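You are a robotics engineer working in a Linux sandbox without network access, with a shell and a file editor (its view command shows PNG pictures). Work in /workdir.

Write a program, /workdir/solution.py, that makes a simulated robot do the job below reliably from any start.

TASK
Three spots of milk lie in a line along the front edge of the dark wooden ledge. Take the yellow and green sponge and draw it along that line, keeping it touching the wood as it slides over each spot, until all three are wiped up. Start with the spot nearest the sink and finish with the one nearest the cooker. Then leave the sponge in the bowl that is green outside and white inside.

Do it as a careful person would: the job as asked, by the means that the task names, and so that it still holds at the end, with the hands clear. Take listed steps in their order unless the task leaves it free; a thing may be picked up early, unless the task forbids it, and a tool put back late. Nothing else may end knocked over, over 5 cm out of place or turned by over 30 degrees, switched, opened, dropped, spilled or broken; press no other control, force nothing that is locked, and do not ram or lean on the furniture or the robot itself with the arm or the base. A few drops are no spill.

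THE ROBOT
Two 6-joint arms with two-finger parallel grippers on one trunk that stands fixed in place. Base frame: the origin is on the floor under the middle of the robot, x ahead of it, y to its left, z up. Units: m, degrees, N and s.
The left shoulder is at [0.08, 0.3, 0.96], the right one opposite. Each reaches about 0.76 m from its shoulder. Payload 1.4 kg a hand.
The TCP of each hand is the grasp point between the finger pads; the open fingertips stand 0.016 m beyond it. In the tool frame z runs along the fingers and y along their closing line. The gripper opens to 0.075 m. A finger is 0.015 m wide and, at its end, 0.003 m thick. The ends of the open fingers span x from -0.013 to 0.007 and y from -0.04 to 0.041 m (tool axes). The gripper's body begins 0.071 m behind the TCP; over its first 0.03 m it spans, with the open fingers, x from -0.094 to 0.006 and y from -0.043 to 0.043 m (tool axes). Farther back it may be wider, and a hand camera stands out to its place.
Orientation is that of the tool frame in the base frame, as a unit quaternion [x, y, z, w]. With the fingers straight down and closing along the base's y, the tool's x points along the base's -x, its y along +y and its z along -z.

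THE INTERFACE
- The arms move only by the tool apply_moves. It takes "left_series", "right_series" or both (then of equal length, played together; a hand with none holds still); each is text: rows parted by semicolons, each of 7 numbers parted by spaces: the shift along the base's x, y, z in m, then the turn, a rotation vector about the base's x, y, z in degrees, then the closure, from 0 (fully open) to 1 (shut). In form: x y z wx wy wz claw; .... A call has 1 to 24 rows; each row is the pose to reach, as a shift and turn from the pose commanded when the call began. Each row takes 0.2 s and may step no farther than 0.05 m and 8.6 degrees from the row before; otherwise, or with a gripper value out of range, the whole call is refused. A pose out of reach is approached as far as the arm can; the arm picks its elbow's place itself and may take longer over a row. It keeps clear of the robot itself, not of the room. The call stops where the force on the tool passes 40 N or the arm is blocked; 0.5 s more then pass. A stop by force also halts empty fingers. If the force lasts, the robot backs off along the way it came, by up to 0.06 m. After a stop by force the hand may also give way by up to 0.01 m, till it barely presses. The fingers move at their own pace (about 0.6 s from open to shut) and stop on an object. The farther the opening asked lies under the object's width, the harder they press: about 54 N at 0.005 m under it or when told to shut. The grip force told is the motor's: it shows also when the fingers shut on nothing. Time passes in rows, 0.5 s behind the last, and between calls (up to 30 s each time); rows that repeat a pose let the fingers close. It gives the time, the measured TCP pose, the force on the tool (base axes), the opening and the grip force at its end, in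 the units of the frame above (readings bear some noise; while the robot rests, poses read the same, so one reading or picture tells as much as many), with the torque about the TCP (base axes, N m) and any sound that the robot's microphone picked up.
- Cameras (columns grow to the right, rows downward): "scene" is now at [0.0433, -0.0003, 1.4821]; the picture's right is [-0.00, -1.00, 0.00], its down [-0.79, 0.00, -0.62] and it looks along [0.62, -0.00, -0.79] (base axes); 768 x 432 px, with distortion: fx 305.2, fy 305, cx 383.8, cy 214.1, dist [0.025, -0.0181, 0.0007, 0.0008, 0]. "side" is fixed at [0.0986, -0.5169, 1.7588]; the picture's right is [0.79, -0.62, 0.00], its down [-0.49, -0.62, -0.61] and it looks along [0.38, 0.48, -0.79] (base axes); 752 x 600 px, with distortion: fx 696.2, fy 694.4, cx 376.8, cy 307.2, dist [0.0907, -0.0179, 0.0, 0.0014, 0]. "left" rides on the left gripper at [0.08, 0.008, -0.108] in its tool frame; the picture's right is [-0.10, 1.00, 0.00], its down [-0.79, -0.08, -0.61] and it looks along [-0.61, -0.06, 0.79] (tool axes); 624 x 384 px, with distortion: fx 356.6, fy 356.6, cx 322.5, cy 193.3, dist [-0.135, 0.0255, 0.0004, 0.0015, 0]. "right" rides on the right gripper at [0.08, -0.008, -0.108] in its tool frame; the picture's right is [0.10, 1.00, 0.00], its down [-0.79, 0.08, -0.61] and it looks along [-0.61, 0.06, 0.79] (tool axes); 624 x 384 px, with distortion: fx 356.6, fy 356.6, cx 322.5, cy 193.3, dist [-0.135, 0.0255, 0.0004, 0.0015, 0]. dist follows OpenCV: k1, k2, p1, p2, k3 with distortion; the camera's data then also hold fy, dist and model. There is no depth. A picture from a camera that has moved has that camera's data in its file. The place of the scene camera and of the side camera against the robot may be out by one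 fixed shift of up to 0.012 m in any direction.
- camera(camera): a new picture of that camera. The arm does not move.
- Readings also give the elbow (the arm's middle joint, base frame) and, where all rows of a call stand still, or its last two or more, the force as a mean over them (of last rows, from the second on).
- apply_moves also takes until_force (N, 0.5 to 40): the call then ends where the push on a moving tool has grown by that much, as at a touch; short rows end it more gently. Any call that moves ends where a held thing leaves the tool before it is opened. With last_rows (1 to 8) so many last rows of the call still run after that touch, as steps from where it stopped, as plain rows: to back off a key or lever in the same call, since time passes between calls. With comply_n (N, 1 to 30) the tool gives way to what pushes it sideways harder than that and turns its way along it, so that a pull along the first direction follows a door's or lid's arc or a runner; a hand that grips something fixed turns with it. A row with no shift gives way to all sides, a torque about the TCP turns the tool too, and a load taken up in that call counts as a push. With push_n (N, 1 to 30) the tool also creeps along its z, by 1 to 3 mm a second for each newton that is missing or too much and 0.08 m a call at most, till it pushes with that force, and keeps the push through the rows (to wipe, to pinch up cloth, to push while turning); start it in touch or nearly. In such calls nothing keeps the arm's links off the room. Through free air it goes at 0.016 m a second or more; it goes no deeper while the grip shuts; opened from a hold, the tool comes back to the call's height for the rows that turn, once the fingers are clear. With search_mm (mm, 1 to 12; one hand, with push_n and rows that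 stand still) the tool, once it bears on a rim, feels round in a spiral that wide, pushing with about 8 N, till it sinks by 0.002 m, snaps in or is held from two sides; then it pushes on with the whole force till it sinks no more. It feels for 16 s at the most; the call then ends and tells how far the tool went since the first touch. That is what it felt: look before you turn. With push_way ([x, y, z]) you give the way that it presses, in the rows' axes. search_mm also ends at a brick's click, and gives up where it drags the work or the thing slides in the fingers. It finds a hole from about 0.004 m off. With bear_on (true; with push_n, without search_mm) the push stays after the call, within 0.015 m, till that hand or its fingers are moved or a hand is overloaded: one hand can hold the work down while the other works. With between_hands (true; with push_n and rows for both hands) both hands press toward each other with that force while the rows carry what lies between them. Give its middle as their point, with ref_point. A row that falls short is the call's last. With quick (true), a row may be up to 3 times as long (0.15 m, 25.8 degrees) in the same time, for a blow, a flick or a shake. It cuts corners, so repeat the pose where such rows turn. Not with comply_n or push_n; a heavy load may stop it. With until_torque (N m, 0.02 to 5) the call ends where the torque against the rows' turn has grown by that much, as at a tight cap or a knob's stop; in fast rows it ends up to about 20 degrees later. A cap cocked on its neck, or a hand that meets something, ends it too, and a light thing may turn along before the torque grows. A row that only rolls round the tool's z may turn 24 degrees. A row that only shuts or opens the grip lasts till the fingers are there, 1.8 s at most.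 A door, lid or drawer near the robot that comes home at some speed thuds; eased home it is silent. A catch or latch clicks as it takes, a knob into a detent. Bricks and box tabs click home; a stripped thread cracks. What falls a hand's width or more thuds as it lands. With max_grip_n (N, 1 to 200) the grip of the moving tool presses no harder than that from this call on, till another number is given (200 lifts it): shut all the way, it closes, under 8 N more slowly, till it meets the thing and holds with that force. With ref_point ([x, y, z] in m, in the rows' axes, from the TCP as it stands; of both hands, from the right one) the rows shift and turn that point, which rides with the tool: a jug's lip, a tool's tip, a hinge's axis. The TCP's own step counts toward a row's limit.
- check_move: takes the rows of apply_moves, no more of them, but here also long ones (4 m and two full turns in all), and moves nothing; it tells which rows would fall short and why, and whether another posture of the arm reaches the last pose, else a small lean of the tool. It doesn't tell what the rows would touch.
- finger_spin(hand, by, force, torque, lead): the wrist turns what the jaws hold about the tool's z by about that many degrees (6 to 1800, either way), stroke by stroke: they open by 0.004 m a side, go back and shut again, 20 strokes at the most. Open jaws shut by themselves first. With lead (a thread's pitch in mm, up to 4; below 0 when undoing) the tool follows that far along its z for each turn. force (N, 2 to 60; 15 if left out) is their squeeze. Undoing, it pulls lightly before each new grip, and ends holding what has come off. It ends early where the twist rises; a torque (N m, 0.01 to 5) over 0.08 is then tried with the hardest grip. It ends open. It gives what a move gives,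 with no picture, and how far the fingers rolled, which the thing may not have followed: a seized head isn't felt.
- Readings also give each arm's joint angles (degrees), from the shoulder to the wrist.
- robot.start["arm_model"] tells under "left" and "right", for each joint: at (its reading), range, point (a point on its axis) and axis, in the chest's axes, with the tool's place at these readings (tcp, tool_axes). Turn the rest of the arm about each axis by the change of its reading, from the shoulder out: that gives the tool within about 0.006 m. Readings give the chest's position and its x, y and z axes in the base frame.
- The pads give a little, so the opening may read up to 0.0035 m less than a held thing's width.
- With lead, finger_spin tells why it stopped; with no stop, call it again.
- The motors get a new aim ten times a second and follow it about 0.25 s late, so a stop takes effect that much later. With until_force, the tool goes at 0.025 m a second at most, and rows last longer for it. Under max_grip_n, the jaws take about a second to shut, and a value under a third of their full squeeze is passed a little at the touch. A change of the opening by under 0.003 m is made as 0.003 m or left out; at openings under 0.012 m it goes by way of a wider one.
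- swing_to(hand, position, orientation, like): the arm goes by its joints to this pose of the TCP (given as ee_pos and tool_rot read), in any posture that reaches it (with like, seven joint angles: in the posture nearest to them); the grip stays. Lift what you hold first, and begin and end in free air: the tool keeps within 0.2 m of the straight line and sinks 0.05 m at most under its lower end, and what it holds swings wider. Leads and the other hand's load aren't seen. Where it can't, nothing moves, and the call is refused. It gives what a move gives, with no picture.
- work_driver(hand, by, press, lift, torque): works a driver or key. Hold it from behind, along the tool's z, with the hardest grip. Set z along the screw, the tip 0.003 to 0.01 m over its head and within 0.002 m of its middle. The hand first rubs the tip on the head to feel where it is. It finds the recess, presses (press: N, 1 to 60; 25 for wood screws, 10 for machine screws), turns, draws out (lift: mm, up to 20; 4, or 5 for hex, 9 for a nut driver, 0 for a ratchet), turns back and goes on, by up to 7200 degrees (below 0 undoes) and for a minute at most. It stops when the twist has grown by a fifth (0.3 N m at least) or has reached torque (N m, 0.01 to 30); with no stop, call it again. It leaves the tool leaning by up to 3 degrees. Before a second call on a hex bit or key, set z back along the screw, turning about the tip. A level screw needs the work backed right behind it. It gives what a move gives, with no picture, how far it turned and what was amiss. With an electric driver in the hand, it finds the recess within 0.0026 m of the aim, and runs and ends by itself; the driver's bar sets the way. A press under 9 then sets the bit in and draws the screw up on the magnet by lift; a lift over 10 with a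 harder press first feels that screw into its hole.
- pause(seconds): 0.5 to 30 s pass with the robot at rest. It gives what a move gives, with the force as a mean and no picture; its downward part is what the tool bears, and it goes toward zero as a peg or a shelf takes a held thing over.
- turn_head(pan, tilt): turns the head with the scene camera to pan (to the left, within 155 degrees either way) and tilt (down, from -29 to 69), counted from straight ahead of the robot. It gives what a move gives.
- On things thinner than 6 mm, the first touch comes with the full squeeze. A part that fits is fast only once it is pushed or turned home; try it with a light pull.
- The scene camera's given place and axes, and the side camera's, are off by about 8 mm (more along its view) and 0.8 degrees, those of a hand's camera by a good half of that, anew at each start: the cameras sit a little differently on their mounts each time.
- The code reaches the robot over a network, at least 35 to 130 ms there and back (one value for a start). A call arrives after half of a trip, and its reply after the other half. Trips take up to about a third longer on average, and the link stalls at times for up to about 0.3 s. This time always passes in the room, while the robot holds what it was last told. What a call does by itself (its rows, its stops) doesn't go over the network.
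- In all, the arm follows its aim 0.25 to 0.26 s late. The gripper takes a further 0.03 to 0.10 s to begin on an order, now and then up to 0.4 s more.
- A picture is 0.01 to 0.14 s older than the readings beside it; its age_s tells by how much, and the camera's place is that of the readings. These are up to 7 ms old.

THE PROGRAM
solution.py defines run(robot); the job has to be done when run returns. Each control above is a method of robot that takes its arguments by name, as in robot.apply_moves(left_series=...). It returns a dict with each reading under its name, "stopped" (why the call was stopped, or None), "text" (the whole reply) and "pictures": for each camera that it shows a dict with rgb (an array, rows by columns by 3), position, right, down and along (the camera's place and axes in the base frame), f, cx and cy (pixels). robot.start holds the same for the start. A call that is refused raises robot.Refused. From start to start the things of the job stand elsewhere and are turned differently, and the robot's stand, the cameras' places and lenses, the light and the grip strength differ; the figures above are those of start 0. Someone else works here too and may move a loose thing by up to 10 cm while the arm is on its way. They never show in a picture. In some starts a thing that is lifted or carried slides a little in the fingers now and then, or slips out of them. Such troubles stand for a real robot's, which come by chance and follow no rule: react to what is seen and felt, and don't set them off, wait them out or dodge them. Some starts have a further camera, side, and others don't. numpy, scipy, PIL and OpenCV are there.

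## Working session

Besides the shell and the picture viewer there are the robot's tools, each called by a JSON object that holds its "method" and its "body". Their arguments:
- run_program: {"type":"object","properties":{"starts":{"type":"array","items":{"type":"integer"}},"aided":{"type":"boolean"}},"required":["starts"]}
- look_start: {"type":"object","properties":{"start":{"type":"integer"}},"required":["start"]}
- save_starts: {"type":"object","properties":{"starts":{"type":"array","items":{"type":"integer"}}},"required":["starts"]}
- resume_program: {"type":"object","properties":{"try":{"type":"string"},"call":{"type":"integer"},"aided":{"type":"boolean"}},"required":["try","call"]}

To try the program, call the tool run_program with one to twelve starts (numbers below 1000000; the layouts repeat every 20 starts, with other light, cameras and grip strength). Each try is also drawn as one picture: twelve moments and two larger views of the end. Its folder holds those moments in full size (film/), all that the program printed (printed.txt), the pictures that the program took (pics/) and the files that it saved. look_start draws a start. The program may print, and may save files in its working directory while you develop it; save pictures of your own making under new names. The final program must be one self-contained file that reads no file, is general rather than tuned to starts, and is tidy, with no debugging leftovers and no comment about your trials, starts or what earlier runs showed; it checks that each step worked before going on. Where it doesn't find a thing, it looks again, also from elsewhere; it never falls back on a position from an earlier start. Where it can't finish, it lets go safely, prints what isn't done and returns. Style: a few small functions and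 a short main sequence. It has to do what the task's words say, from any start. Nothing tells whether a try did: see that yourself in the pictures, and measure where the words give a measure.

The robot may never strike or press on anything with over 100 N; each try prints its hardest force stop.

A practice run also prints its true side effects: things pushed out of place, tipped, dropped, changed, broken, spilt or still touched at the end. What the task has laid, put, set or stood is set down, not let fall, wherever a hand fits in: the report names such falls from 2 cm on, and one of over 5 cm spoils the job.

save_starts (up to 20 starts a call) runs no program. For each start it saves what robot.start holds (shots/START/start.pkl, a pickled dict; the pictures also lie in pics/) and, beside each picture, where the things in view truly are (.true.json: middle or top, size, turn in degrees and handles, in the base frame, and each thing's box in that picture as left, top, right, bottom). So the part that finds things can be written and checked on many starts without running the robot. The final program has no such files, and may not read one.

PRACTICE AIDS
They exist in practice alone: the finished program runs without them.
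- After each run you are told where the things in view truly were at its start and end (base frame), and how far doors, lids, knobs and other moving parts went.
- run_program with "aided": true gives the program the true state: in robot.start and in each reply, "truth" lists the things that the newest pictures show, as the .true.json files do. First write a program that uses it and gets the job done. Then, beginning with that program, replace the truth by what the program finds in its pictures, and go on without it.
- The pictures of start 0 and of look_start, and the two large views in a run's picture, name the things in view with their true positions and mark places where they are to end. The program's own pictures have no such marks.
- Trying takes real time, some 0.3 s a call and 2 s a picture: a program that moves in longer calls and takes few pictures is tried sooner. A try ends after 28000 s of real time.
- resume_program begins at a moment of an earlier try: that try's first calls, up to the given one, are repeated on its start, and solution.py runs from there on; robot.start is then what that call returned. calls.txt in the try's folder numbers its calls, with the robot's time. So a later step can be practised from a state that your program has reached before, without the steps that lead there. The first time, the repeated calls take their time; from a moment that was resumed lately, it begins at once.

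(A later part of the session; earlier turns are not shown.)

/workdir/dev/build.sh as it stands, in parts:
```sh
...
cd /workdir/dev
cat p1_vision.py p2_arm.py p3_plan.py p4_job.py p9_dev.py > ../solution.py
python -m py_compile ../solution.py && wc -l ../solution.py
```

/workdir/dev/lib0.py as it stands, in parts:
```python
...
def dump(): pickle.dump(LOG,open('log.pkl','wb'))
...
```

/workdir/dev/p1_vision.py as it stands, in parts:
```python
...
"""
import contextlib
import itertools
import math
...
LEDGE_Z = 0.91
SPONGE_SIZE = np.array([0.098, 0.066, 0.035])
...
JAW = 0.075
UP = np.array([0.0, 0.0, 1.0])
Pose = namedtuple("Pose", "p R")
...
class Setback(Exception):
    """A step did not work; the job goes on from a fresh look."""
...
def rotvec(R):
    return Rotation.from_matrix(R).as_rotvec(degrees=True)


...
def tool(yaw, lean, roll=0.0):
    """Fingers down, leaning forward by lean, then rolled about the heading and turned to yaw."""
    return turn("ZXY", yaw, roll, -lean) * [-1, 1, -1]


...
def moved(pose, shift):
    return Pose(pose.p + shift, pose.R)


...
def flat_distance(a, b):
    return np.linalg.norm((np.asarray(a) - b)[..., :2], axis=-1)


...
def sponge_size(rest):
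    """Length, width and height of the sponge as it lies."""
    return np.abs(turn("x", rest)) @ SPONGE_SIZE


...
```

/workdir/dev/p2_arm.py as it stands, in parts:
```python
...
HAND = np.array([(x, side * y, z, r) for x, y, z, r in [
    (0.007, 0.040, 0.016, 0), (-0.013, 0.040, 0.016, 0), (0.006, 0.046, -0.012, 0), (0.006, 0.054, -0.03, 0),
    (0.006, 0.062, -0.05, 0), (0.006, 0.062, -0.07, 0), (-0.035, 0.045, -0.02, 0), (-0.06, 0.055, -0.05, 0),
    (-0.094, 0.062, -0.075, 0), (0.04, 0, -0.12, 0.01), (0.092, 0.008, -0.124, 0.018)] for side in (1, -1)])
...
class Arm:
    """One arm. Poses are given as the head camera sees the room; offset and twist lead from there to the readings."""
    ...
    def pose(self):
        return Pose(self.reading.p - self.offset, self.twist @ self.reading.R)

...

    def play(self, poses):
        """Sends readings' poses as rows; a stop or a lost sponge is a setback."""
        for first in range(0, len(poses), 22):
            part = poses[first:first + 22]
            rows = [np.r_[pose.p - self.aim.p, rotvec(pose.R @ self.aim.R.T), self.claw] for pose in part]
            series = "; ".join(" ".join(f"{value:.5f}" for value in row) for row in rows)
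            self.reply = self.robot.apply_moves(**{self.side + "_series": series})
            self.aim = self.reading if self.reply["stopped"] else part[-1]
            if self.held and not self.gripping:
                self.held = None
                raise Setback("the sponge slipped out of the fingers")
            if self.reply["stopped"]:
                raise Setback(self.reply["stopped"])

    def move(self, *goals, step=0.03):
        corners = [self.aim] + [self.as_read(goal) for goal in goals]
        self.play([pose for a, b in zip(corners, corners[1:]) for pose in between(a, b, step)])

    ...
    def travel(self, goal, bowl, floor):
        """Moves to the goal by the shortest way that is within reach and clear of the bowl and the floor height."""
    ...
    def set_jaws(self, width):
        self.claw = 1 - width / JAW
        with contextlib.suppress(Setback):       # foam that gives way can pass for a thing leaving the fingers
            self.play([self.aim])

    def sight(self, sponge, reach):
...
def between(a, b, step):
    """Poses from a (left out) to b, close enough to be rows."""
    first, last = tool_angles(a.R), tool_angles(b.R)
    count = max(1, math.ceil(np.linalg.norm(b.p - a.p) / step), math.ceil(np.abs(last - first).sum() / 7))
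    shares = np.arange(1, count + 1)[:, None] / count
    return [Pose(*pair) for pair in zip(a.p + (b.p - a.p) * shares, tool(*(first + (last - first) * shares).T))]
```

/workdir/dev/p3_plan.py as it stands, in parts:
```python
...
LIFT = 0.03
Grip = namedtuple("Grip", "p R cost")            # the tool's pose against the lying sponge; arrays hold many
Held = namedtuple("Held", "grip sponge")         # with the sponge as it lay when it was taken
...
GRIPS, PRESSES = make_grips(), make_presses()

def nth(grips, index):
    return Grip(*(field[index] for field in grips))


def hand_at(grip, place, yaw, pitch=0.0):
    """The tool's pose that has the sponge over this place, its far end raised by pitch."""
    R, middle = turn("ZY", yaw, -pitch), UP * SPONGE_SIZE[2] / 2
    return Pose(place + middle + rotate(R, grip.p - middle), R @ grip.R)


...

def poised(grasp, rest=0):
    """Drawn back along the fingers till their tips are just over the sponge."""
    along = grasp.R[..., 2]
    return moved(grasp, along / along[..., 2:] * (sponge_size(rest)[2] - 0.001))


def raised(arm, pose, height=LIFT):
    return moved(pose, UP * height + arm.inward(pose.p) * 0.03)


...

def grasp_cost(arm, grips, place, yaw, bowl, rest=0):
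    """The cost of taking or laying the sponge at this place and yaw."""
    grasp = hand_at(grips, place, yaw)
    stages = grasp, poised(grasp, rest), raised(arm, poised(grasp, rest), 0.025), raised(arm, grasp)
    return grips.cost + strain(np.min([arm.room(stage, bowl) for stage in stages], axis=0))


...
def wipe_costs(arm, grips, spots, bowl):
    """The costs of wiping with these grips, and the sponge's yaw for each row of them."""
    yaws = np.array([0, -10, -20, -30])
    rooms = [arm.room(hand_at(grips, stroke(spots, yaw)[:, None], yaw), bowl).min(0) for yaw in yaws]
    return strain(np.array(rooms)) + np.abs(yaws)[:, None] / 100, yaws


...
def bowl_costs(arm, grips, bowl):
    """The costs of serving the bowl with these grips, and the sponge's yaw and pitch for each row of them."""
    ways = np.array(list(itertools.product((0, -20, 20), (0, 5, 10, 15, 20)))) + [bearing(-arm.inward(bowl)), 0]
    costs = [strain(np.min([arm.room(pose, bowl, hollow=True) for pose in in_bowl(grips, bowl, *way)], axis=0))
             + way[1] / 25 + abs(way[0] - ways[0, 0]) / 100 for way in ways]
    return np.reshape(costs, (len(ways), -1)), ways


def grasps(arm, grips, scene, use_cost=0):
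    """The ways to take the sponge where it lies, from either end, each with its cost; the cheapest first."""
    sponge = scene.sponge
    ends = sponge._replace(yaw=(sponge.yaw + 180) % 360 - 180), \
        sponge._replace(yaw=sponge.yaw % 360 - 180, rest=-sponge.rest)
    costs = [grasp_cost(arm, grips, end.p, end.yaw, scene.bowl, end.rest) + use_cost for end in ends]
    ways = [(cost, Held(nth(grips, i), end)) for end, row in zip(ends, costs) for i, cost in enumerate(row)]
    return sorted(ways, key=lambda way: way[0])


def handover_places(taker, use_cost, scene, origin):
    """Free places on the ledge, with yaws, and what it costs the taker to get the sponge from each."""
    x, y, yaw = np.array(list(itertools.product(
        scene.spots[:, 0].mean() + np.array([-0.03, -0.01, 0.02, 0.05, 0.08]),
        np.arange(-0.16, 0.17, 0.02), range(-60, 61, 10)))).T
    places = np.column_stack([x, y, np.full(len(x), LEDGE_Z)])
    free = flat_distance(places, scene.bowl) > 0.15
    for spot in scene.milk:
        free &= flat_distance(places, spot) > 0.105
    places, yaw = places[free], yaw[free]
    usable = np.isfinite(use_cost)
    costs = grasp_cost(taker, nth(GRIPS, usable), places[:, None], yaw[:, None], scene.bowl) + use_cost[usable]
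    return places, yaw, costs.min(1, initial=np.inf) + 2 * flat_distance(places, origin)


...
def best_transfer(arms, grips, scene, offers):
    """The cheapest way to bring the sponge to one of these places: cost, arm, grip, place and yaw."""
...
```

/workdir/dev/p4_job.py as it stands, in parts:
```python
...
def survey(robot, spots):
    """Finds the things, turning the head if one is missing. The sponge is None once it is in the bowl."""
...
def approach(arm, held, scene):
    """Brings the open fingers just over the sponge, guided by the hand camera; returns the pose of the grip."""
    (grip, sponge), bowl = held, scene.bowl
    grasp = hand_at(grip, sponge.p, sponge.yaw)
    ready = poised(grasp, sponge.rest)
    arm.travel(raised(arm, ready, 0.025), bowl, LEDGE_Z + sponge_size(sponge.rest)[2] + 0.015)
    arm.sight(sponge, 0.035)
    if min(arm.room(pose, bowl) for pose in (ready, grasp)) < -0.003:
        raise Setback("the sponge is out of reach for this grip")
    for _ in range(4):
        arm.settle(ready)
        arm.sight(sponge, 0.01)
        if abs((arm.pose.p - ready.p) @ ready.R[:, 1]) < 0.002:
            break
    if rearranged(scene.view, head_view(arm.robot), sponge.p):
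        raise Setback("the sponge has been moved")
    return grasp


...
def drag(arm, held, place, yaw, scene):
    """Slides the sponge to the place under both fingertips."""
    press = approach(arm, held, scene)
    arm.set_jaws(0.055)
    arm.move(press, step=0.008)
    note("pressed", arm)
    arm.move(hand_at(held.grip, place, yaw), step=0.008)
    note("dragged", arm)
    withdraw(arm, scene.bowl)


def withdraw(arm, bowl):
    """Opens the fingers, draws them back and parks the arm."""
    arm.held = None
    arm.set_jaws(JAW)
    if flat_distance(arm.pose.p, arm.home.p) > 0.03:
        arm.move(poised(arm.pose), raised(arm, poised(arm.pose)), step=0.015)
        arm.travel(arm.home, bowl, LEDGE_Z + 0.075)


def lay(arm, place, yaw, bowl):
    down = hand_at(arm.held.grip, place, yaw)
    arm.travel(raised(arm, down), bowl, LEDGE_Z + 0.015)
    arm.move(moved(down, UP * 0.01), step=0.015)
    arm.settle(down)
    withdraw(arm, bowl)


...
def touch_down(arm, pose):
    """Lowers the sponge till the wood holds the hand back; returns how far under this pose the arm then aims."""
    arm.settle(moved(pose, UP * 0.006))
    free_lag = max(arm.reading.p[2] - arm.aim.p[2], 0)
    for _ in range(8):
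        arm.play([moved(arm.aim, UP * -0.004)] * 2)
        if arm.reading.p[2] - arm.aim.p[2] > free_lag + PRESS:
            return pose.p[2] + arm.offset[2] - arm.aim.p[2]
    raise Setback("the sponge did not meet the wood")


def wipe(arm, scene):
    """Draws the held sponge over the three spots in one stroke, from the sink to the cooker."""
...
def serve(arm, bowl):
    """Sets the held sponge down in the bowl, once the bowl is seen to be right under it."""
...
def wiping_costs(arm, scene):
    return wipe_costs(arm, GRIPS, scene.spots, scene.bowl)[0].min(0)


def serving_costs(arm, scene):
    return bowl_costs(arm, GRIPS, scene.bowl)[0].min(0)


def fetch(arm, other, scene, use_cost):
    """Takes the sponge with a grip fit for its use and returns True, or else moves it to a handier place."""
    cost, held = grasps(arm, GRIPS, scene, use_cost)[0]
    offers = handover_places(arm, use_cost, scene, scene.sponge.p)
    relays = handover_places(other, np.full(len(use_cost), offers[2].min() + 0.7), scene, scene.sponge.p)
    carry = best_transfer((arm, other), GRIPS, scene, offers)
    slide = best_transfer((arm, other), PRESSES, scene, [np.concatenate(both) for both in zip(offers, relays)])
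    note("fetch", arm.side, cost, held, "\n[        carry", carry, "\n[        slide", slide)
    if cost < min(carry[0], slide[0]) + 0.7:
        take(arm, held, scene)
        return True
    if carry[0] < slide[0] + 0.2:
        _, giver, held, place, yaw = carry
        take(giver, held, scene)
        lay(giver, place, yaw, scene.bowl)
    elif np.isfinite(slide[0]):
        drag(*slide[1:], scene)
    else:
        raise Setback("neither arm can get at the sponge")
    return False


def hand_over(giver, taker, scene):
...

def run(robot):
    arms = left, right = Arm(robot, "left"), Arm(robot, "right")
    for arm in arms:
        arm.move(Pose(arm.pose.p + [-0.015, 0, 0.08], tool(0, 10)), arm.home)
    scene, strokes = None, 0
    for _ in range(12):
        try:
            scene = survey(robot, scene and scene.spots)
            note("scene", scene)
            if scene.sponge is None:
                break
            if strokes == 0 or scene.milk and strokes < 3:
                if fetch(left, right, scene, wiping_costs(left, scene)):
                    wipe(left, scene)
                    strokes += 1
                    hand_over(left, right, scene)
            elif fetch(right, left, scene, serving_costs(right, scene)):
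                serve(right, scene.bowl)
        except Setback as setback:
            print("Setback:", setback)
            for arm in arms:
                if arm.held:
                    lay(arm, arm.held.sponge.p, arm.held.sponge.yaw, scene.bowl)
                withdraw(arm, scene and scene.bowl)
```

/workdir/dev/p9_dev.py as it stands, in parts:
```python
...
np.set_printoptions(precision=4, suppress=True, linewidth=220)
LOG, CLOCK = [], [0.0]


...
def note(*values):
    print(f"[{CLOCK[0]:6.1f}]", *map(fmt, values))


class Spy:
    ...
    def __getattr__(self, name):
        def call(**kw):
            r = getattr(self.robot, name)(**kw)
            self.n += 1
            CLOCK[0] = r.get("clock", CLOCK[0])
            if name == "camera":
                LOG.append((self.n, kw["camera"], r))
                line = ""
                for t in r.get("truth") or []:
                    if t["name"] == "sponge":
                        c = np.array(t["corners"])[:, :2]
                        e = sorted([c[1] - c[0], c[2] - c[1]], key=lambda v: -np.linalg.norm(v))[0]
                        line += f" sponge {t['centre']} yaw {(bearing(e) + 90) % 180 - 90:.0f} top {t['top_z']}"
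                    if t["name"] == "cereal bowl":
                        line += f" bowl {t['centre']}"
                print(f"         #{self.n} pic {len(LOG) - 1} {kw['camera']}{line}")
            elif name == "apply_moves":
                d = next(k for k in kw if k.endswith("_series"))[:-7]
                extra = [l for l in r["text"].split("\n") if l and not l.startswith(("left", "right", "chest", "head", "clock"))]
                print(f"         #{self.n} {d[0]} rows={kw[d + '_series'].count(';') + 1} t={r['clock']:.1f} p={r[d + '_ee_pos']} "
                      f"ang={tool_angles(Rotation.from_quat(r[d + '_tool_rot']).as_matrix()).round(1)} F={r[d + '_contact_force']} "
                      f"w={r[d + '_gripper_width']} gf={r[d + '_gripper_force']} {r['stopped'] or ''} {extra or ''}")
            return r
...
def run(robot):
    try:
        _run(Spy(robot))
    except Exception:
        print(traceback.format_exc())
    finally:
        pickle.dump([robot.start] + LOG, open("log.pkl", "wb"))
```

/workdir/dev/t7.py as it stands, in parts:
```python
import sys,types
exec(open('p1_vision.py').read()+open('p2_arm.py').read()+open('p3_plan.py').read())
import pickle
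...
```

```bash
cd /workdir; grep -n -B26 -A2 'Setback' runs/006_start10/printed.txt | cut -c1-220; echo ....; grep -n -A40 '60.8\] fetch' runs/006_start10/printed.txt | cut -c1-220 | tail -22
```

```text
17-         #12 l rows=2 t=17.6 p=[0.4972, -0.0444, 0.9426] ang=[-4.7 40.6  2. ] F=[-0.5, -0.3, 1.9] w=0.0751 gf=0.1  
18-         #13 l rows=2 t=18.6 p=[0.4965, -0.043, 0.9357] ang=[-4.6 40.3  2.3] F=[1.4, -3.1, 3.6] w=0.0751 gf=0.0  
19-         #14 l rows=1 t=19.6 p=[0.498, -0.0428, 0.9356] ang=[-5.  40.8  2. ] F=[3.0, -4.8, 3.3] w=0.0425 gf=8.1  
20-         #15 l rows=1 t=20.4 p=[0.4963, -0.0417, 0.9576] ang=[-5.  40.5  2.2] F=[-6.5, 7.3, -3.0] w=0.0422 gf=6.8  
21-         #16 l rows=3 t=21.6 p=[0.4732, -0.0232, 0.9631] ang=[-5.3 39.4  3. ] F=[7.5, -7.8, 3.3] w=0.0422 gf=7.7  
22-         #17 l rows=2 t=22.6 p=[0.4724, -0.0232, 0.9649] ang=[-5.2 39.3  3.1] F=[-1.1, 2.0, -2.5] w=0.0422 gf=7.4  
23-         #18 l rows=2 t=23.6 p=[0.4717, -0.0258, 0.9694] ang=[-5.2 39.4  2.8] F=[-1.6, 0.9, -2.2] w=0.0422 gf=7.9  
24-[  23.6] lane 0.095 10
25-         #19 l rows=6 t=25.5 p=[0.6273, 0.0544, 0.9766] ang=[-21.5  49.3   2.7] F=[-12.1, 6.0, -3.9] w=0.0422 gf=7.5  
26-         #20 l rows=16 t=29.3 p=[0.5385, 0.4232, 0.9638] ang=[-1.  40.1  2.3] F=[9.0, 2.5, 1.2] w=0.0422 gf=7.4  
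27-         #21 l rows=2 t=30.3 p=[0.5348, 0.4229, 0.9491] ang=[-0.9 39.6  2.2] F=[5.3, 0.4, 0.9] w=0.0422 gf=7.4  
28-         #22 l rows=2 t=31.3 p=[0.5347, 0.4226, 0.9491] ang=[-0.9 39.6  2.2] F=[1.3, -0.5, -1.7] w=0.0422 gf=7.5  
29-         #23 l rows=2 t=32.3 p=[0.5355, 0.4231, 0.9527] ang=[-0.9 39.8  2.2] F=[-0.8, -2.2, -1.0] w=0.0422 gf=7.8  
30-         #24 pic 4 scene sponge [0.534, 0.423, 0.949] yaw -1 top 0.967 bowl [0.668, -0.113, 0.944]
31-[  32.3] align [ 0.0068 -0.0116  0.    ] believed [0.5543 0.4479 0.9422]
32-         #25 l rows=2 t=33.5 p=[0.529, 0.4331, 0.939] ang=[-1.  39.5  2.1] F=[7.2, 2.1, 1.9] w=0.0422 gf=7.5  
33-         #26 l rows=2 t=34.5 p=[0.527, 0.4348, 0.9386] ang=[-0.9 39.2  2. ] F=[1.4, -0.6, -1.8] w=0.0422 gf=7.7  
34-         #27 l rows=2 t=35.5 p=[0.5288, 0.4352, 0.9443] ang=[-0.9 39.5  2. ] F=[0.0, -0.4, -1.7] w=0.0422 gf=7.5  
35-         #28 l rows=2 t=36.5 p=[0.5292, 0.4353, 0.9443] ang=[-0.8 39.5  2.1] F=[2.5, 0.9, 0.0] w=0.0422 gf=7.3  
36-         #29 l rows=2 t=37.5 p=[0.53, 0.4356, 0.943] ang=[-0.9 39.9  2.3] F=[2.6, 0.6, 1.1] w=0.0422 gf=6.8  
37-         #30 l rows=2 t=38.5 p=[0.5299, 0.4358, 0.9402] ang=[-0.8 40.   2.2] F=[2.3, 0.1, 1.2] w=0.0422 gf=7.6  
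38-         #31 l rows=2 t=39.5 p=[0.5297, 0.4359, 0.9373] ang=[-0.9 40.1  2.3] F=[3.4, 0.1, 0.6] w=0.0422 gf=7.7  
39-         #32 l rows=2 t=40.5 p=[0.5298, 0.436, 0.9346] ang=[-0.9 40.1  2.3] F=[2.4, 0.0, 1.2] w=0.0422 gf=7.1  
40-         #33 l rows=2 t=41.5 p=[0.5305, 0.4361, 0.9327] ang=[-0.8 40.5  2.4] F=[-0.4, -0.2, 1.6] w=0.0422 gf=7.1  
41-         #34 l rows=2 t=42.5 p=[0.5311, 0.4363, 0.9305] ang=[-0.7 40.8  2.6] F=[1.0, -0.2, 2.6] w=0.0422 gf=8.1  
42-         #35 l rows=2 t=43.5 p=[0.5317, 0.4366, 0.9294] ang=[-0.8 41.2  2.6] F=[0.6, -1.4, 3.4] w=0.0422 gf=7.8  
43:Setback: the sponge did not meet the wood
44-         #36 l rows=17 t=47.6 p=[0.4637, -0.0125, 0.9693] ang=[-5.2 40.   2.1] F=[-6.7, 8.3, -4.0] w=0.0422 gf=7.3  
45-         #37 l rows=3 t=48.8 p=[0.4874, -0.0306, 0.9507] ang=[-4.9 40.3  1.9] F=[-8.8, 9.4, -2.6] w=0.0422 gf=7.2  
....
74-[  77.6] lane 0.060 10
75-         #61 l rows=5 t=79.3 p=[0.5901, 0.0541, 0.9733] ang=[-22.9  41.    2.9] F=[-11.8, 4.9, -3.2] w=0.0422 gf=8.1  
76-         #62 l rows=19 t=83.7 p=[0.5353, 0.4317, 0.967] ang=[-21.   31.3   3.2] F=[-9.9, -4.6, -3.7] w=0.0422 gf=7.7  
77-         #63 l rows=2 t=84.7 p=[0.5351, 0.4313, 0.9539] ang=[-21.1  31.1   3. ] F=[-3.6, -2.0, 0.0] w=0.0422 gf=7.9  
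78-         #64 l rows=2 t=85.7 p=[0.5357, 0.4326, 0.9537] ang=[-21.   31.3   3.3] F=[0.6, 0.0, 1.4] w=0.0422 gf=7.0  
79-         #65 l rows=2 t=86.7 p=[0.5347, 0.4328, 0.9493] ang=[-20.9  31.1   3.1] F=[2.4, -0.1, 1.4] w=0.0422 gf=8.0  
80-         #66 pic 9 scene sponge [0.534, 0.433, 0.946] yaw -19 top 0.966 bowl [0.668, -0.113, 0.944]
81-[  86.7] align [ 0.0027 -0.0193  0.    ] believed [0.5541 0.4561 0.9406]
82-         #67 l rows=2 t=87.9 p=[0.53, 0.4511, 0.9439] ang=[-21.   31.1   3.1] F=[-3.7, -2.8, -0.6] w=0.0422 gf=7.0  
83-         #68 l rows=2 t=88.9 p=[0.5326, 0.4521, 0.9428] ang=[-21.   31.1   3.1] F=[-5.8, -2.7, -0.8] w=0.0422 gf=7.5  
84-         #69 l rows=2 t=89.9 p=[0.5337, 0.4527, 0.9419] ang=[-20.9  31.2   3.2] F=[-2.4, -1.0, 0.9] w=0.0422 gf=7.7  
85-         #70 l rows=2 t=90.9 p=[0.5341, 0.4528, 0.9386] ang=[-21.   31.3   3.3] F=[1.5, 0.1, 1.7] w=0.0422 gf=7.7  
86-         #71 l rows=2 t=91.9 p=[0.5345, 0.453, 0.9352] ang=[-21.1  31.4   3.4] F=[-0.4, 0.1, 1.6] w=0.0422 gf=7.1  
87-         #72 l rows=2 t=92.9 p=[0.5349, 0.4533, 0.9317] ang=[-20.9  31.5   3.5] F=[-0.1, 0.3, 2.1] w=0.0425 gf=8.0  
88-         #73 l rows=2 t=93.9 p=[0.5359, 0.4534, 0.9289] ang=[-20.9  31.7   3.7] F=[0.0, 0.0, 2.9] w=0.0425 gf=7.9  
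89-         #74 l rows=2 t=94.9 p=[0.5372, 0.4534, 0.9264] ang=[-21.1  31.9   3.7] F=[1.9, 0.3, 3.0] w=0.0425 gf=8.3  
90-         #75 l rows=2 t=95.9 p=[0.5374, 0.4534, 0.926] ang=[-21.1  32.    3.7] F=[0.4, -0.4, 4.2] w=0.0422 gf=6.9  
91-[  95.9] depth 0.023 -20
92-         #76 l rows=10 t=98.5 p=[0.541, 0.3827, 0.9287] ang=[-19.2  32.9   7.3] F=[-0.6, 5.0, 4.7] w=0.0422 gf=6.6  
93-[  98.5] stroke left pose=[0.5593 0.388  0.9268] ang=[-18.1  31.6   4.4] lag=[ 9.  23.6 15.9] F=[-0.6, 5.0, 4.7] w=0.0422 gf=6.6
94-         #77 pic 10 scene sponge [0.539, 0.389, 0.927] yaw -20 top 0.946 bowl [0.668, -0.113, 0.944]
95-[  98.5] align [0.004 0.018 0.   ] believed [0.5634 0.3872 0.9201]
```

```bash
cd /workdir/dev; mkdir -p old; cp p*.py old/
python - <<'EOF'
import re
def sub(path, old, new, count=1):
    s = open(path).read()
    assert old in s, (path, old)
    s = s.replace(old, new) if count == 0 else s.replace(old, new, count)
    open(path, "w").write(s)

sub("p1_vision.py", "import contextlib\n", "")

# ---- arm
s = open("p2_arm.py").read()
a, b = s.index("    def play(self, poses):"), s.index("    def move(self, *goals")
s = s[:a] + '''    def play(self, poses, patience=4):
        """Sends readings' poses as rows; a stop or a lost sponge is a setback."""
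        part, rest = poses[:22], poses[22:]
        rows = [np.r_[pose.p - self.aim.p, rotvec(pose.R @ self.aim.R.T), self.claw] for pose in part]
        series = "; ".join(" ".join(f"{value:.5f}" for value in row) for row in rows)
        self.reply = self.robot.apply_moves(**{self.side + "_series": series})
        stopped = self.reply["stopped"]
        self.aim = self.reading if stopped else part[-1]
        if self.held and not self.gripping:
            self.held = None
            raise Setback("the sponge slipped out of the fingers")
        if stopped:
            if "left the tool" not in stopped or not patience:       # foam that gives way can pass for leaving
                raise Setback(stopped)
            at = np.argmin([np.linalg.norm(pose.p - self.aim.p) for pose in part])
            rest, patience = between(self.aim, part[at], 0.02) + poses[at + 1:], patience - 1
        if rest:
            self.play(rest, patience)

''' + s[b:]
s = s.replace('''        with contextlib.suppress(Setback):       # foam that gives way can pass for a thing leaving the fingers
            self.play([self.aim])
''', '''        self.play([self.aim])
''')
open("p2_arm.py", "w").write(s)

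# ---- plan
s = open("p3_plan.py").read()
a, b = s.index('Grip = namedtuple'), s.index("def nth(")
s = s[:a] + '''Grip = namedtuple("Grip", "p R ready cost")      # the tool's pose against the lying sponge; arrays hold many
Held = namedtuple("Held", "grip sponge")         # with the sponge as it lay when it was taken


def pinches(sponge):
    """Grips across the sponge's width; from their ready places the fingers come in along their length."""
    lean, roll, back = np.array(list(itertools.product(
        (0, 10, 18, 24, 30, 34, 38, 42, 45), (0, -5, 5), (0, 0.01, 0.02)))).T
    R = tool(0, lean, roll)
    height = 0.007 - np.abs(roll) * 0.0003 - (R[:, 2] @ HAND[:4, :3].T).min(1)
    p = np.column_stack([-0.004 - back, 0 * back, height])
    cost = np.abs(roll) / 8 + back / 0.025 + np.abs(lean - 28) / 60 + np.maximum(lean - 38, 0) / 12
    return Grip(p, R, drawn_back(Pose(p, R), sponge_size(sponge.rest)[2] - 0.001).p, cost)


def presses(sponge):
    """Both fingertips on the sponge's back, beyond its middle so that it does not roll over when dragged."""
    lean, side, beyond = np.array(list(itertools.product((20, 30, 38, 45, 52), (90, -90), (0.18, 0.09, 0)))).T
    _, width, height = sponge_size(sponge.rest)
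    R = tool(side, lean)
    p = np.outer(np.sign(side) * beyond, [0, width, 0]) + UP * (height - 0.021) - R @ [0.007, 0, 0.016]
    return Grip(p, R, p + UP * 0.029, np.abs(lean - 30) / 60 + 3 * (0.18 - beyond))


''' + s[b:]
a, b = s.index("def poised("), s.index("def raised(")
s = s[:a] + '''def poised(grip, place, yaw):
    """The tool's pose with the fingertips just over the sponge."""
    return hand_at(grip._replace(p=grip.ready), place, yaw)


def drawn_back(pose, height):
    along = pose.R[..., 2]
    return moved(pose, along / along[..., 2:] * height)


''' + s[b:]
s = s.replace('''def grasp_cost(arm, grips, place, yaw, bowl, rest=0):''', '''def grasp_cost(arm, grips, place, yaw, bowl):''')
s = s.replace('''    grasp = hand_at(grips, place, yaw)
    stages = grasp, poised(grasp, rest), raised(arm, poised(grasp, rest), 0.025), raised(arm, grasp)
''', '''    grasp, ready = hand_at(grips, place, yaw), poised(grips, place, yaw)
    stages = grasp, ready, raised(arm, ready, 0.025), raised(arm, grasp)
''')
s = s.replace("grasp_cost(arm, grips, end.p, end.yaw, scene.bowl, end.rest)", "grasp_cost(arm, grips, end.p, end.yaw, scene.bowl)")
s = s.replace('''    usable = np.isfinite(use_cost)
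    costs = grasp_cost(taker, nth(GRIPS, usable), places[:, None], yaw[:, None], scene.bowl) + use_cost[usable]
''', '''    usable = np.isfinite(use_cost)
    grips = nth(pinches(scene.sponge), usable)
    costs = grasp_cost(taker, grips, places[:, None], yaw[:, None], scene.bowl) + use_cost[usable]
''')
open("p3_plan.py", "w").write(s)

# ---- job
s = open("p4_job.py").read()
s = s.replace('''    grasp = hand_at(grip, sponge.p, sponge.yaw)
    ready = poised(grasp, sponge.rest)
''', '''    grasp, ready = hand_at(grip, sponge.p, sponge.yaw), poised(grip, sponge.p, sponge.yaw)
''')
s = s.replace('''    note("dragged", arm)
    withdraw(arm, scene.bowl)
''', '''    note("dragged", arm)
    arm.move(moved(arm.pose, UP * 0.015), step=0.015)
''')
a, b = s.index("def withdraw("), s.index("def lay(")
s = s[:a] + '''def withdraw(arm, bowl):
    """Opens the fingers, draws them back and parks the arm."""
    arm.held = None
    if arm.claw:
        arm.set_jaws(JAW)
    if flat_distance(arm.pose.p, arm.home.p) > 0.03:
        clear = drawn_back(arm.pose, SPONGE_SIZE[2])
        arm.move(clear, raised(arm, clear), step=0.015)
        arm.travel(arm.home, bowl, LEDGE_Z + 0.075)


''' + s[b:]
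s = s.replace("    for _ in range(8):\n        arm.play([moved(arm.aim, UP * -0.004)] * 2)", "    for _ in range(14):\n        arm.play([moved(arm.aim, UP * -0.004)] * 2)")
s = s.replace("wipe_costs(arm, GRIPS,", "wipe_costs(arm, pinches(scene.sponge),").replace("bowl_costs(arm, GRIPS,", "bowl_costs(arm, pinches(scene.sponge),")
s = s.replace("grasps(arm, GRIPS, scene, use_cost)", "grasps(arm, pinches(scene.sponge), scene, use_cost)")
s = s.replace("best_transfer((arm, other), GRIPS,", "best_transfer((arm, other), pinches(scene.sponge),").replace("best_transfer((arm, other), PRESSES,", "best_transfer((arm, other), presses(scene.sponge),")
s = s.replace("offers[2].min() + 0.7", "offers[2].min(initial=np.inf) + 0.7")
a = s.index("def run(robot):")
s = s[:a] + '''def clear_hands(arms, scene):
    """Lays down what is still held and parks both arms, so that the head camera sees the whole ledge."""
    for arm in arms:
        if arm.held:
            lay(arm, arm.held.sponge.p, arm.held.sponge.yaw, scene.bowl)
        withdraw(arm, scene and scene.bowl)


def run(robot):
    arms = left, right = Arm(robot, "left"), Arm(robot, "right")
    for arm in arms:
        arm.move(Pose(arm.pose.p + [-0.015, 0, 0.08], tool(0, 10)), arm.home)
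    scene, strokes = None, 0
    for rounds_left in reversed(range(16)):
        try:
            clear_hands(arms, scene)
            scene = survey(robot, scene and scene.spots)
            note("scene", scene)
            if scene.sponge is None or not rounds_left:
                break
            if strokes == 0 or scene.milk and strokes < 3:
                if fetch(left, right, scene, wiping_costs(left, scene)):
                    wipe(left, scene)
                    strokes += 1
                    hand_over(left, right, scene)
            elif fetch(right, left, scene, serving_costs(right, scene)):
                serve(right, scene.bowl)
        except (Setback, robot.Refused) as setback:
            print("Setback:", setback)
            note("Setback:", setback)
    if not scene or scene.milk or not strokes:
        print("Not done: the milk is not all wiped up.")
    if not scene or scene.sponge:
        print("Not done: the sponge is not in the bowl.")
'''
open("p4_job.py", "w").write(s)

# ---- dev logger to a file
s = open("p9_dev.py").read()
s = s.replace("LOG, CLOCK = [], [0.0]\n", "LOG, CLOCK, LINES = [], [0.0], []\n\n\ndef log(*a):\n    LINES.append(' '.join(map(str, a)))\n")
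s = s.replace('    print(f"[{CLOCK', '    log(f"[{CLOCK').replace('print(f"         #', 'log(f"         #')
s = s.replace('''        pickle.dump(''', '''        open("log.txt", "w").write("\\n".join(LINES) + "\\n")
        pickle.dump(''')
open("p9_dev.py", "w").write(s)
EOF
cat > brief.sh <<'EOF'
#!/bin/bash
# brief.sh RUNDIR... : notes and stops only
for d in "$@"; do echo "=== $d"; f=$d/log.txt; [ -f $f ] || f=$d/printed.txt; grep -E '^\[|Setback|Traceback|Error|stopped|File|Not done|not done' $f | grep -v ' sight ' | cut -c1-${W:-230}; done
EOF
./build.sh; cat common.py; grep -n 'GRIPS\|PRESSES' p*.py; cat t7.py | head -40
```

```text
989 ../solution.py
import pickle,json,numpy as np,cv2
from scipy.spatial.transform import Rotation as Rot
def load(s): return pickle.load(open(f'/workdir/shots/{s}/start.pkl','rb'))
def truth(s,cam='scene'):
    t={}
    for c in ('left','right','side','scene'):
        try:
            for th in json.load(open(f'/workdir/shots/{s}/pics/000_{c}.true.json'))['things']: t[th['name']]=th
        except FileNotFoundError: pass
    return t
def K(p): return np.array([[p['f'],0,p['cx']],[0,p.get('fy',p['f']),p['cy']],[0,0,1.]])
def axes(p): return np.array([p['right'],p['down'],p['along']],float)
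def proj(p,P):
    P=np.asarray(P,float).reshape(-1,3)
    c=(P-p['position'])@axes(p).T
    uv,_=cv2.projectPoints(c,np.zeros(3),np.zeros(3),K(p),np.asarray(p['dist'],float))
    return uv.reshape(-1,2)
def back(p,uv,z):
    n=cv2.undistortPoints(np.asarray(uv,float).reshape(-1,1,2),K(p),np.asarray(p['dist'],float)).reshape(-1,2)
    d=np.c_[n,np.ones(len(n))]@axes(p)
    return p['position']+d*((z-p['position'][2])/d[:,2])[:,None]
def ortho(p,z,x0=.3,x1=.8,y0=-.5,y1=.6,res=.002):
    xs=np.arange(x1,x0,-res);ys=np.arange(y1,y0,-res)
    X,Y=np.meshgrid(xs,ys,indexing='ij')
    uv=proj(p,np.c_[X.ravel(),Y.ravel(),np.full(X.size,z)]).astype(np.float32).reshape(*X.shape,2)
    return cv2.remap(p['rgb'],uv[...,0],uv[...,1],cv2.INTER_LINEAR),X,Y
import sys,types
exec(open('p1_vision.py').read()+open('p2_arm.py').read()+open('p3_plan.py').read())
import pickle
from mont import mont
from common import load
ims=[]
for run,s,idx in (('005_start1',1,(8,4)),('005_start4',4,(17,2)),('005_start11',11,(2,)),('005_start18',18,(2,))):
    L=pickle.load(open(f'../runs/{run}/log.pkl','rb'))
    robot=types.SimpleNamespace(start=load(s));A={k:Arm(robot,k) for k in ('left','right')}
    for i in idx:
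        n,cam,r=L[i];arm=A[cam];p=r['pictures'][cam];v=View(p,arm.mount)
        log = np.log(cv2.GaussianBlur(v.rgb, (0, 0), 0.8) + 6)
        tint = np.dstack([log[..., 1] - log[..., 0], log[..., 1] - log[..., 2]])
        ne=np.median(v.sample(tint,FINGER_GREY[None])[0],axis=0);t=tint-ne
        print(run,i,ne.round(2),np.median(v.sample(v.rgb,FINGER_GREY[None])[0],axis=0))
        c=lambda a:cv2.applyColorMap(np.clip(128+a*128/0.4,0,255).astype(np.uint8),cv2.COLORMAP_JET)
        ims+=[p['rgb'][:260,100:520,::-1].copy(),c(t[:260,100:520,0]),c(t[:260,100:520,1])]
mont(ims,'v.png',3,420)
```

{"method": "run_program", "body": {"starts": [4,2,11,12,13,14,15,16,17,18,19], "aided": true}}

```text
start 4: the program ran to its end; ended at 283 s after 165 calls; force stops 0; side effects: none; picture: runs/007_start4/film.png
truly, at the start (base frame, m): sponge middle [0.631, -0.108, 0.926]; cereal bowl middle [0.619, -0.294, 0.944], turned 89.0 degrees
truly, at the end (base frame, m): sponge middle [0.511, -0.05, 0.942]; cereal bowl middle [0.694, -0.317, 0.944], turned 90.0 degrees
truly, parts that move: salt canister spout turns from 0 (shut) to 60 (open) degrees: -0 at the start, -0 to -0 on the way, -0 at the end; seasoning jar flip lid turns from 0 (shut) to 150 (open) degrees: -0 at the start, -0 to -0 on the way, -0 at the end
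Setback: the fingers did not get the sponge
Setback: the sponge does not lie where it was seen
Setback: the sponge does not lie where it was seen
Setback: the sponge does not lie where it was seen
Setback: the sponge does not lie where it was seen
Setback: the sponge does not lie where it was seen
Setback: the sponge does not lie where it was seen
Setback: the sponge does not lie where it was seen
Setback: the sponge does not lie where it was seen
Setback: the sponge does not lie where it was seen
Setback: the sponge does not lie where it was seen
Setback: the sponge does not lie where it was seen
Setback: the sponge does not lie where it was seen
Not done: the sponge is not in the bowl.

start 2: the program ran to its end; ended at 99 s after 78 calls; force stops 0; side effects: none; picture: runs/007_start2/film.png
truly, at the start (base frame, m): sponge middle [0.441, -0.038, 0.926]; cereal bowl middle [0.497, -0.203, 0.944], turned 104.0 degrees; seasoning jar middle [0.693, 0.188, 0.973], turned -20.0 degrees; seasoning jar flip lid middle [0.693, 0.188, 1.04], turned to -0.0 degrees (shut 0.0, open 150.0); spinach leaf middle [0.746, 0.372, 0.918], turned -69.0 degrees
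truly, at the end (base frame, m): sponge middle [0.497, -0.203, 0.95]; cereal bowl middle [0.497, -0.203, 0.944], turned 104.0 degrees; spinach leaf middle [0.722, -0.467, 0.979], turned 10.0 degrees
truly, parts that move: seasoning jar flip lid turns from 0 (shut) to 150 (open) degrees: -0 at the start, -0 to -0 on the way, -0 at the end; salt canister spout turns from 0 (shut) to 60 (open) degrees: -0 at the start, -0 to -0 on the way, -0 at the end

start 11: the program ran to its end; ended at 132 s after 99 calls; force stops 0; side effects: none; picture: runs/007_start11/film.png
truly, at the start (base frame, m): sponge middle [0.539, -0.12, 0.926]; cereal bowl middle [0.548, -0.305, 0.944], turned 158.0 degrees; spinach leaf middle [0.746, 0.272, 0.918], turned -69.0 degrees; seasoning jar middle [0.693, 0.088, 0.973], turned -20.0 degrees
truly, at the end (base frame, m): sponge middle [0.546, -0.306, 0.951]; cereal bowl middle [0.548, -0.305, 0.944], turned 158.0 degrees
truly, parts that move: salt canister spout turns from 0 (shut) to 60 (open) degrees: -0 at the start, -0 to -0 on the way, -0 at the end; seasoning jar flip lid turns from 0 (shut) to 150 (open) degrees: -0 at the start, -0 to -0 on the way, -0 at the end

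start 12: the program ran to its end; ended at 133 s after 100 calls; force stops 0; side effects: none; picture: runs/007_start12/film.png
truly, at the start (base frame, m): sponge middle [0.576, -0.088, 0.926]; cereal bowl middle [0.582, -0.279, 0.944], turned -4.0 degrees; seasoning jar middle [0.693, 0.138, 0.973], turned -20.0 degrees; spinach leaf middle [0.746, 0.322, 0.918], turned -69.0 degrees; seasoning jar flip lid middle [0.693, 0.138, 1.04], turned to -0.0 degrees (shut 0.0, open 150.0)
truly, at the end (base frame, m): sponge middle [0.574, -0.276, 0.952]; cereal bowl middle [0.582, -0.279, 0.944], turned -4.0 degrees
truly, parts that move: seasoning jar flip lid turns from 0 (shut) to 150 (open) degrees: -0 at the start, -0 to -0 on the way, -0 at the end; salt canister spout turns from 0 (shut) to 60 (open) degrees: -0 at the start, -0 to -0 on the way, -0 at the end

start 13: the program ran to its end; ended at 123 s after 92 calls; force stops 0; side effects: none; picture: runs/007_start13/film.png
truly, at the start (base frame, m): sponge middle [0.51, -0.079, 0.926]; cereal bowl middle [0.592, -0.261, 0.944], turned 115.0 degrees; seasoning jar middle [0.693, 0.138, 0.973], turned -20.0 degrees; spinach leaf middle [0.746, 0.322, 0.918], turned -69.0 degrees; seasoning jar flip lid middle [0.693, 0.138, 1.04], turned to -0.0 degrees (shut 0.0, open 150.0)
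truly, at the end (base frame, m): sponge middle [0.592, -0.261, 0.95]; cereal bowl middle [0.592, -0.261, 0.944], turned 115.0 degrees
truly, parts that move: seasoning jar flip lid turns from 0 (shut) to 150 (open) degrees: -0 at the start, -0 to -0 on the way, -0 at the end; salt canister spout turns from 0 (shut) to 60 (open) degrees: -0 at the start, -0 to -0 on the way, -0 at the end; egg carton lid turns from 0 (shut) to 165 (open) degrees: 6.9 at the start, 6.9 to 6.9 on the way, 6.9 at the end

start 14: the program ran to its end; ended at 108 s after 83 calls; force stops 0; side effects: none; picture: runs/007_start14/film.png
truly, at the start (base frame, m): sponge middle [0.476, -0.049, 0.926]; cereal bowl middle [0.52, -0.22, 0.944], turned -124.0 degrees; seasoning jar middle [0.693, 0.138, 0.973], turned -20.0 degrees; spinach leaf middle [0.746, 0.322, 0.918], turned -69.0 degrees; seasoning jar flip lid middle [0.693, 0.138, 1.04], turned to -0.0 degrees (shut 0.0, open 150.0)
truly, at the end (base frame, m): sponge middle [0.517, -0.218, 0.95]; cereal bowl middle [0.52, -0.22, 0.944], turned -124.0 degrees
truly, parts that move: seasoning jar flip lid turns from 0 (shut) to 150 (open) degrees: -0 at the start, -0 to -0 on the way, -0 at the end; salt canister spout turns from 0 (shut) to 60 (open) degrees: -0 at the start, -0 to -0 on the way, -0 at the end

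start 15: the program ran to its end; ended at 142 s after 104 calls; force stops 0; side effects: none; picture: runs/007_start15/film.png
truly, at the start (base frame, m): sponge middle [0.517, 0.015, 0.926]; cereal bowl middle [0.59, -0.181, 0.944], turned 86.0 degrees; seasoning jar middle [0.693, 0.238, 0.973], turned -20.0 degrees; seasoning jar flip lid middle [0.693, 0.238, 1.04], turned to -0.0 degrees (shut 0.0, open 150.0); spinach leaf middle [0.722, -0.417, 0.979], turned 10.0 degrees
truly, at the end (base frame, m): sponge middle [0.59, -0.183, 0.951]; cereal bowl middle [0.59, -0.181, 0.944], turned 86.0 degrees; spinach leaf middle [0.722, -0.417, 0.979], turned 10.0 degrees; spinach leaf middle [0.729, -0.43, 0.98], turned -169.0 degrees
truly, parts that move: seasoning jar flip lid turns from 0 (shut) to 150 (open) degrees: -0 at the start, -0 to -0 on the way, -0 at the end; salt canister spout turns from 0 (shut) to 60 (open) degrees: -0 at the start, -0 to -0 on the way, -0 at the end
Setback: the sponge is out of reach for this grip

start 16: the program ran to its end; ended at 213 s after 134 calls; force stops 0; side effects: none; picture: runs/007_start16/film.png
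truly, at the start (base frame, m): sponge middle [0.486, -0.133, 0.926]; cereal bowl middle [0.665, -0.276, 0.944], turned -81.0 degrees
truly, at the end (base frame, m): sponge middle [0.67, -0.282, 0.952]; cereal bowl middle [0.664, -0.278, 0.944], turned -81.0 degrees
truly, parts that move: salt canister spout turns from 0 (shut) to 60 (open) degrees: -0 at the start, -0 to -0 on the way, -0 at the end; seasoning jar flip lid turns from 0 (shut) to 150 (open) degrees: -0 at the start, -0 to -0 on the way, -0 at the end
Setback: the sponge does not lie where it was seen
Setback: the sponge does not lie where it was seen
Setback: the sponge does not lie where it was seen
Setback: the sponge does not lie where it was seen
Setback: the sponge does not lie where it was seen

start 17: the program ran to its end; ended at 101 s after 76 calls; force stops 0; side effects: none; picture: runs/007_start17/film.png
truly, at the start (base frame, m): sponge middle [0.439, -0.096, 0.926]; cereal bowl middle [0.456, -0.24, 0.944], turned 71.0 degrees; spinach leaf middle [0.722, -0.517, 0.979], turned 10.0 degrees; spinach leaf middle [0.729, -0.53, 0.98], turned -169.0 degrees; spinach leaf middle [0.739, -0.49, 0.971], turned -47.0 degrees; spinach leaf middle [0.743, -0.479, 0.977], turned -42.0 degrees; spinach leaf middle [0.73, -0.562, 0.974], turned -140.0 degrees; spinach leaf middle [0.767, -0.458, 0.973], turned 107.0 degrees; spinach leaf middle [0.768, -0.465, 0.975], turned 104.0 degrees; spinach leaf middle [0.742, -0.574, 0.967], turned -154.0 degrees; spinach leaf middle [0.779, -0.514, 0.971], turned -22.0 degrees; spinach leaf middle [0.754, -0.59, 0.972], turned -126.0 degrees; frying pan middle [0.724, -0.547, 0.979], turned -78.0 degrees; seasoning jar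 middle [0.693, 0.138, 0.973], turned -20.0 degrees; spinach leaf middle [0.762, -0.586, 0.973], turned -133.0 degrees; spinach leaf middle [0.786, -0.532, 0.98], turned -57.0 degrees
truly, at the end (base frame, m): sponge middle [0.452, -0.236, 0.951]; cereal bowl middle [0.456, -0.24, 0.944], turned 71.0 degrees
truly, parts that move: salt canister spout turns from 0 (shut) to 60 (open) degrees: -0 at the start, -0 to -0 on the way, -0 at the end; seasoning jar flip lid turns from 0 (shut) to 150 (open) degrees: -0 at the start, -0 to -0 on the way, -0 at the end

start 18: the program ran to its end; ended at 121 s after 88 calls; force stops 0; side effects: none; picture: runs/007_start18/film.png
truly, at the start (base frame, m): sponge middle [0.51, -0.151, 0.926]; cereal bowl middle [0.678, -0.261, 0.944], turned 82.0 degrees
truly, at the end (base frame, m): sponge middle [0.683, -0.266, 0.951]; cereal bowl middle [0.678, -0.263, 0.944], turned 79.0 degrees
truly, parts that move: salt canister spout turns from 0 (shut) to 60 (open) degrees: -0 at the start, -0 to -0 on the way, -0 at the end; seasoning jar flip lid turns from 0 (shut) to 150 (open) degrees: -0 at the start, -0 to -0 on the way, -0 at the end

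start 19: the program ran to its end; ended at 124 s after 96 calls; force stops 0; side effects: none; picture: runs/007_start19/film.png
truly, at the start (base frame, m): sponge middle [0.525, -0.074, 0.926]; cereal bowl middle [0.543, -0.27, 0.944], turned 170.0 degrees; seasoning jar middle [0.693, 0.138, 0.973], turned -20.0 degrees; spinach leaf middle [0.746, 0.322, 0.918], turned -69.0 degrees; seasoning jar flip lid middle [0.693, 0.138, 1.04], turned to -0.0 degrees (shut 0.0, open 150.0)
truly, at the end (base frame, m): sponge middle [0.542, -0.271, 0.95]; cereal bowl middle [0.543, -0.27, 0.944], turned 170.0 degrees
truly, parts that move: seasoning jar flip lid turns from 0 (shut) to 150 (open) degrees: -0 at the start, -0 to -0 on the way, -0 at the end; salt canister spout turns from 0 (shut) to 60 (open) degrees: -0 at the start, -0 to -0 on the way, -0 at the end
```

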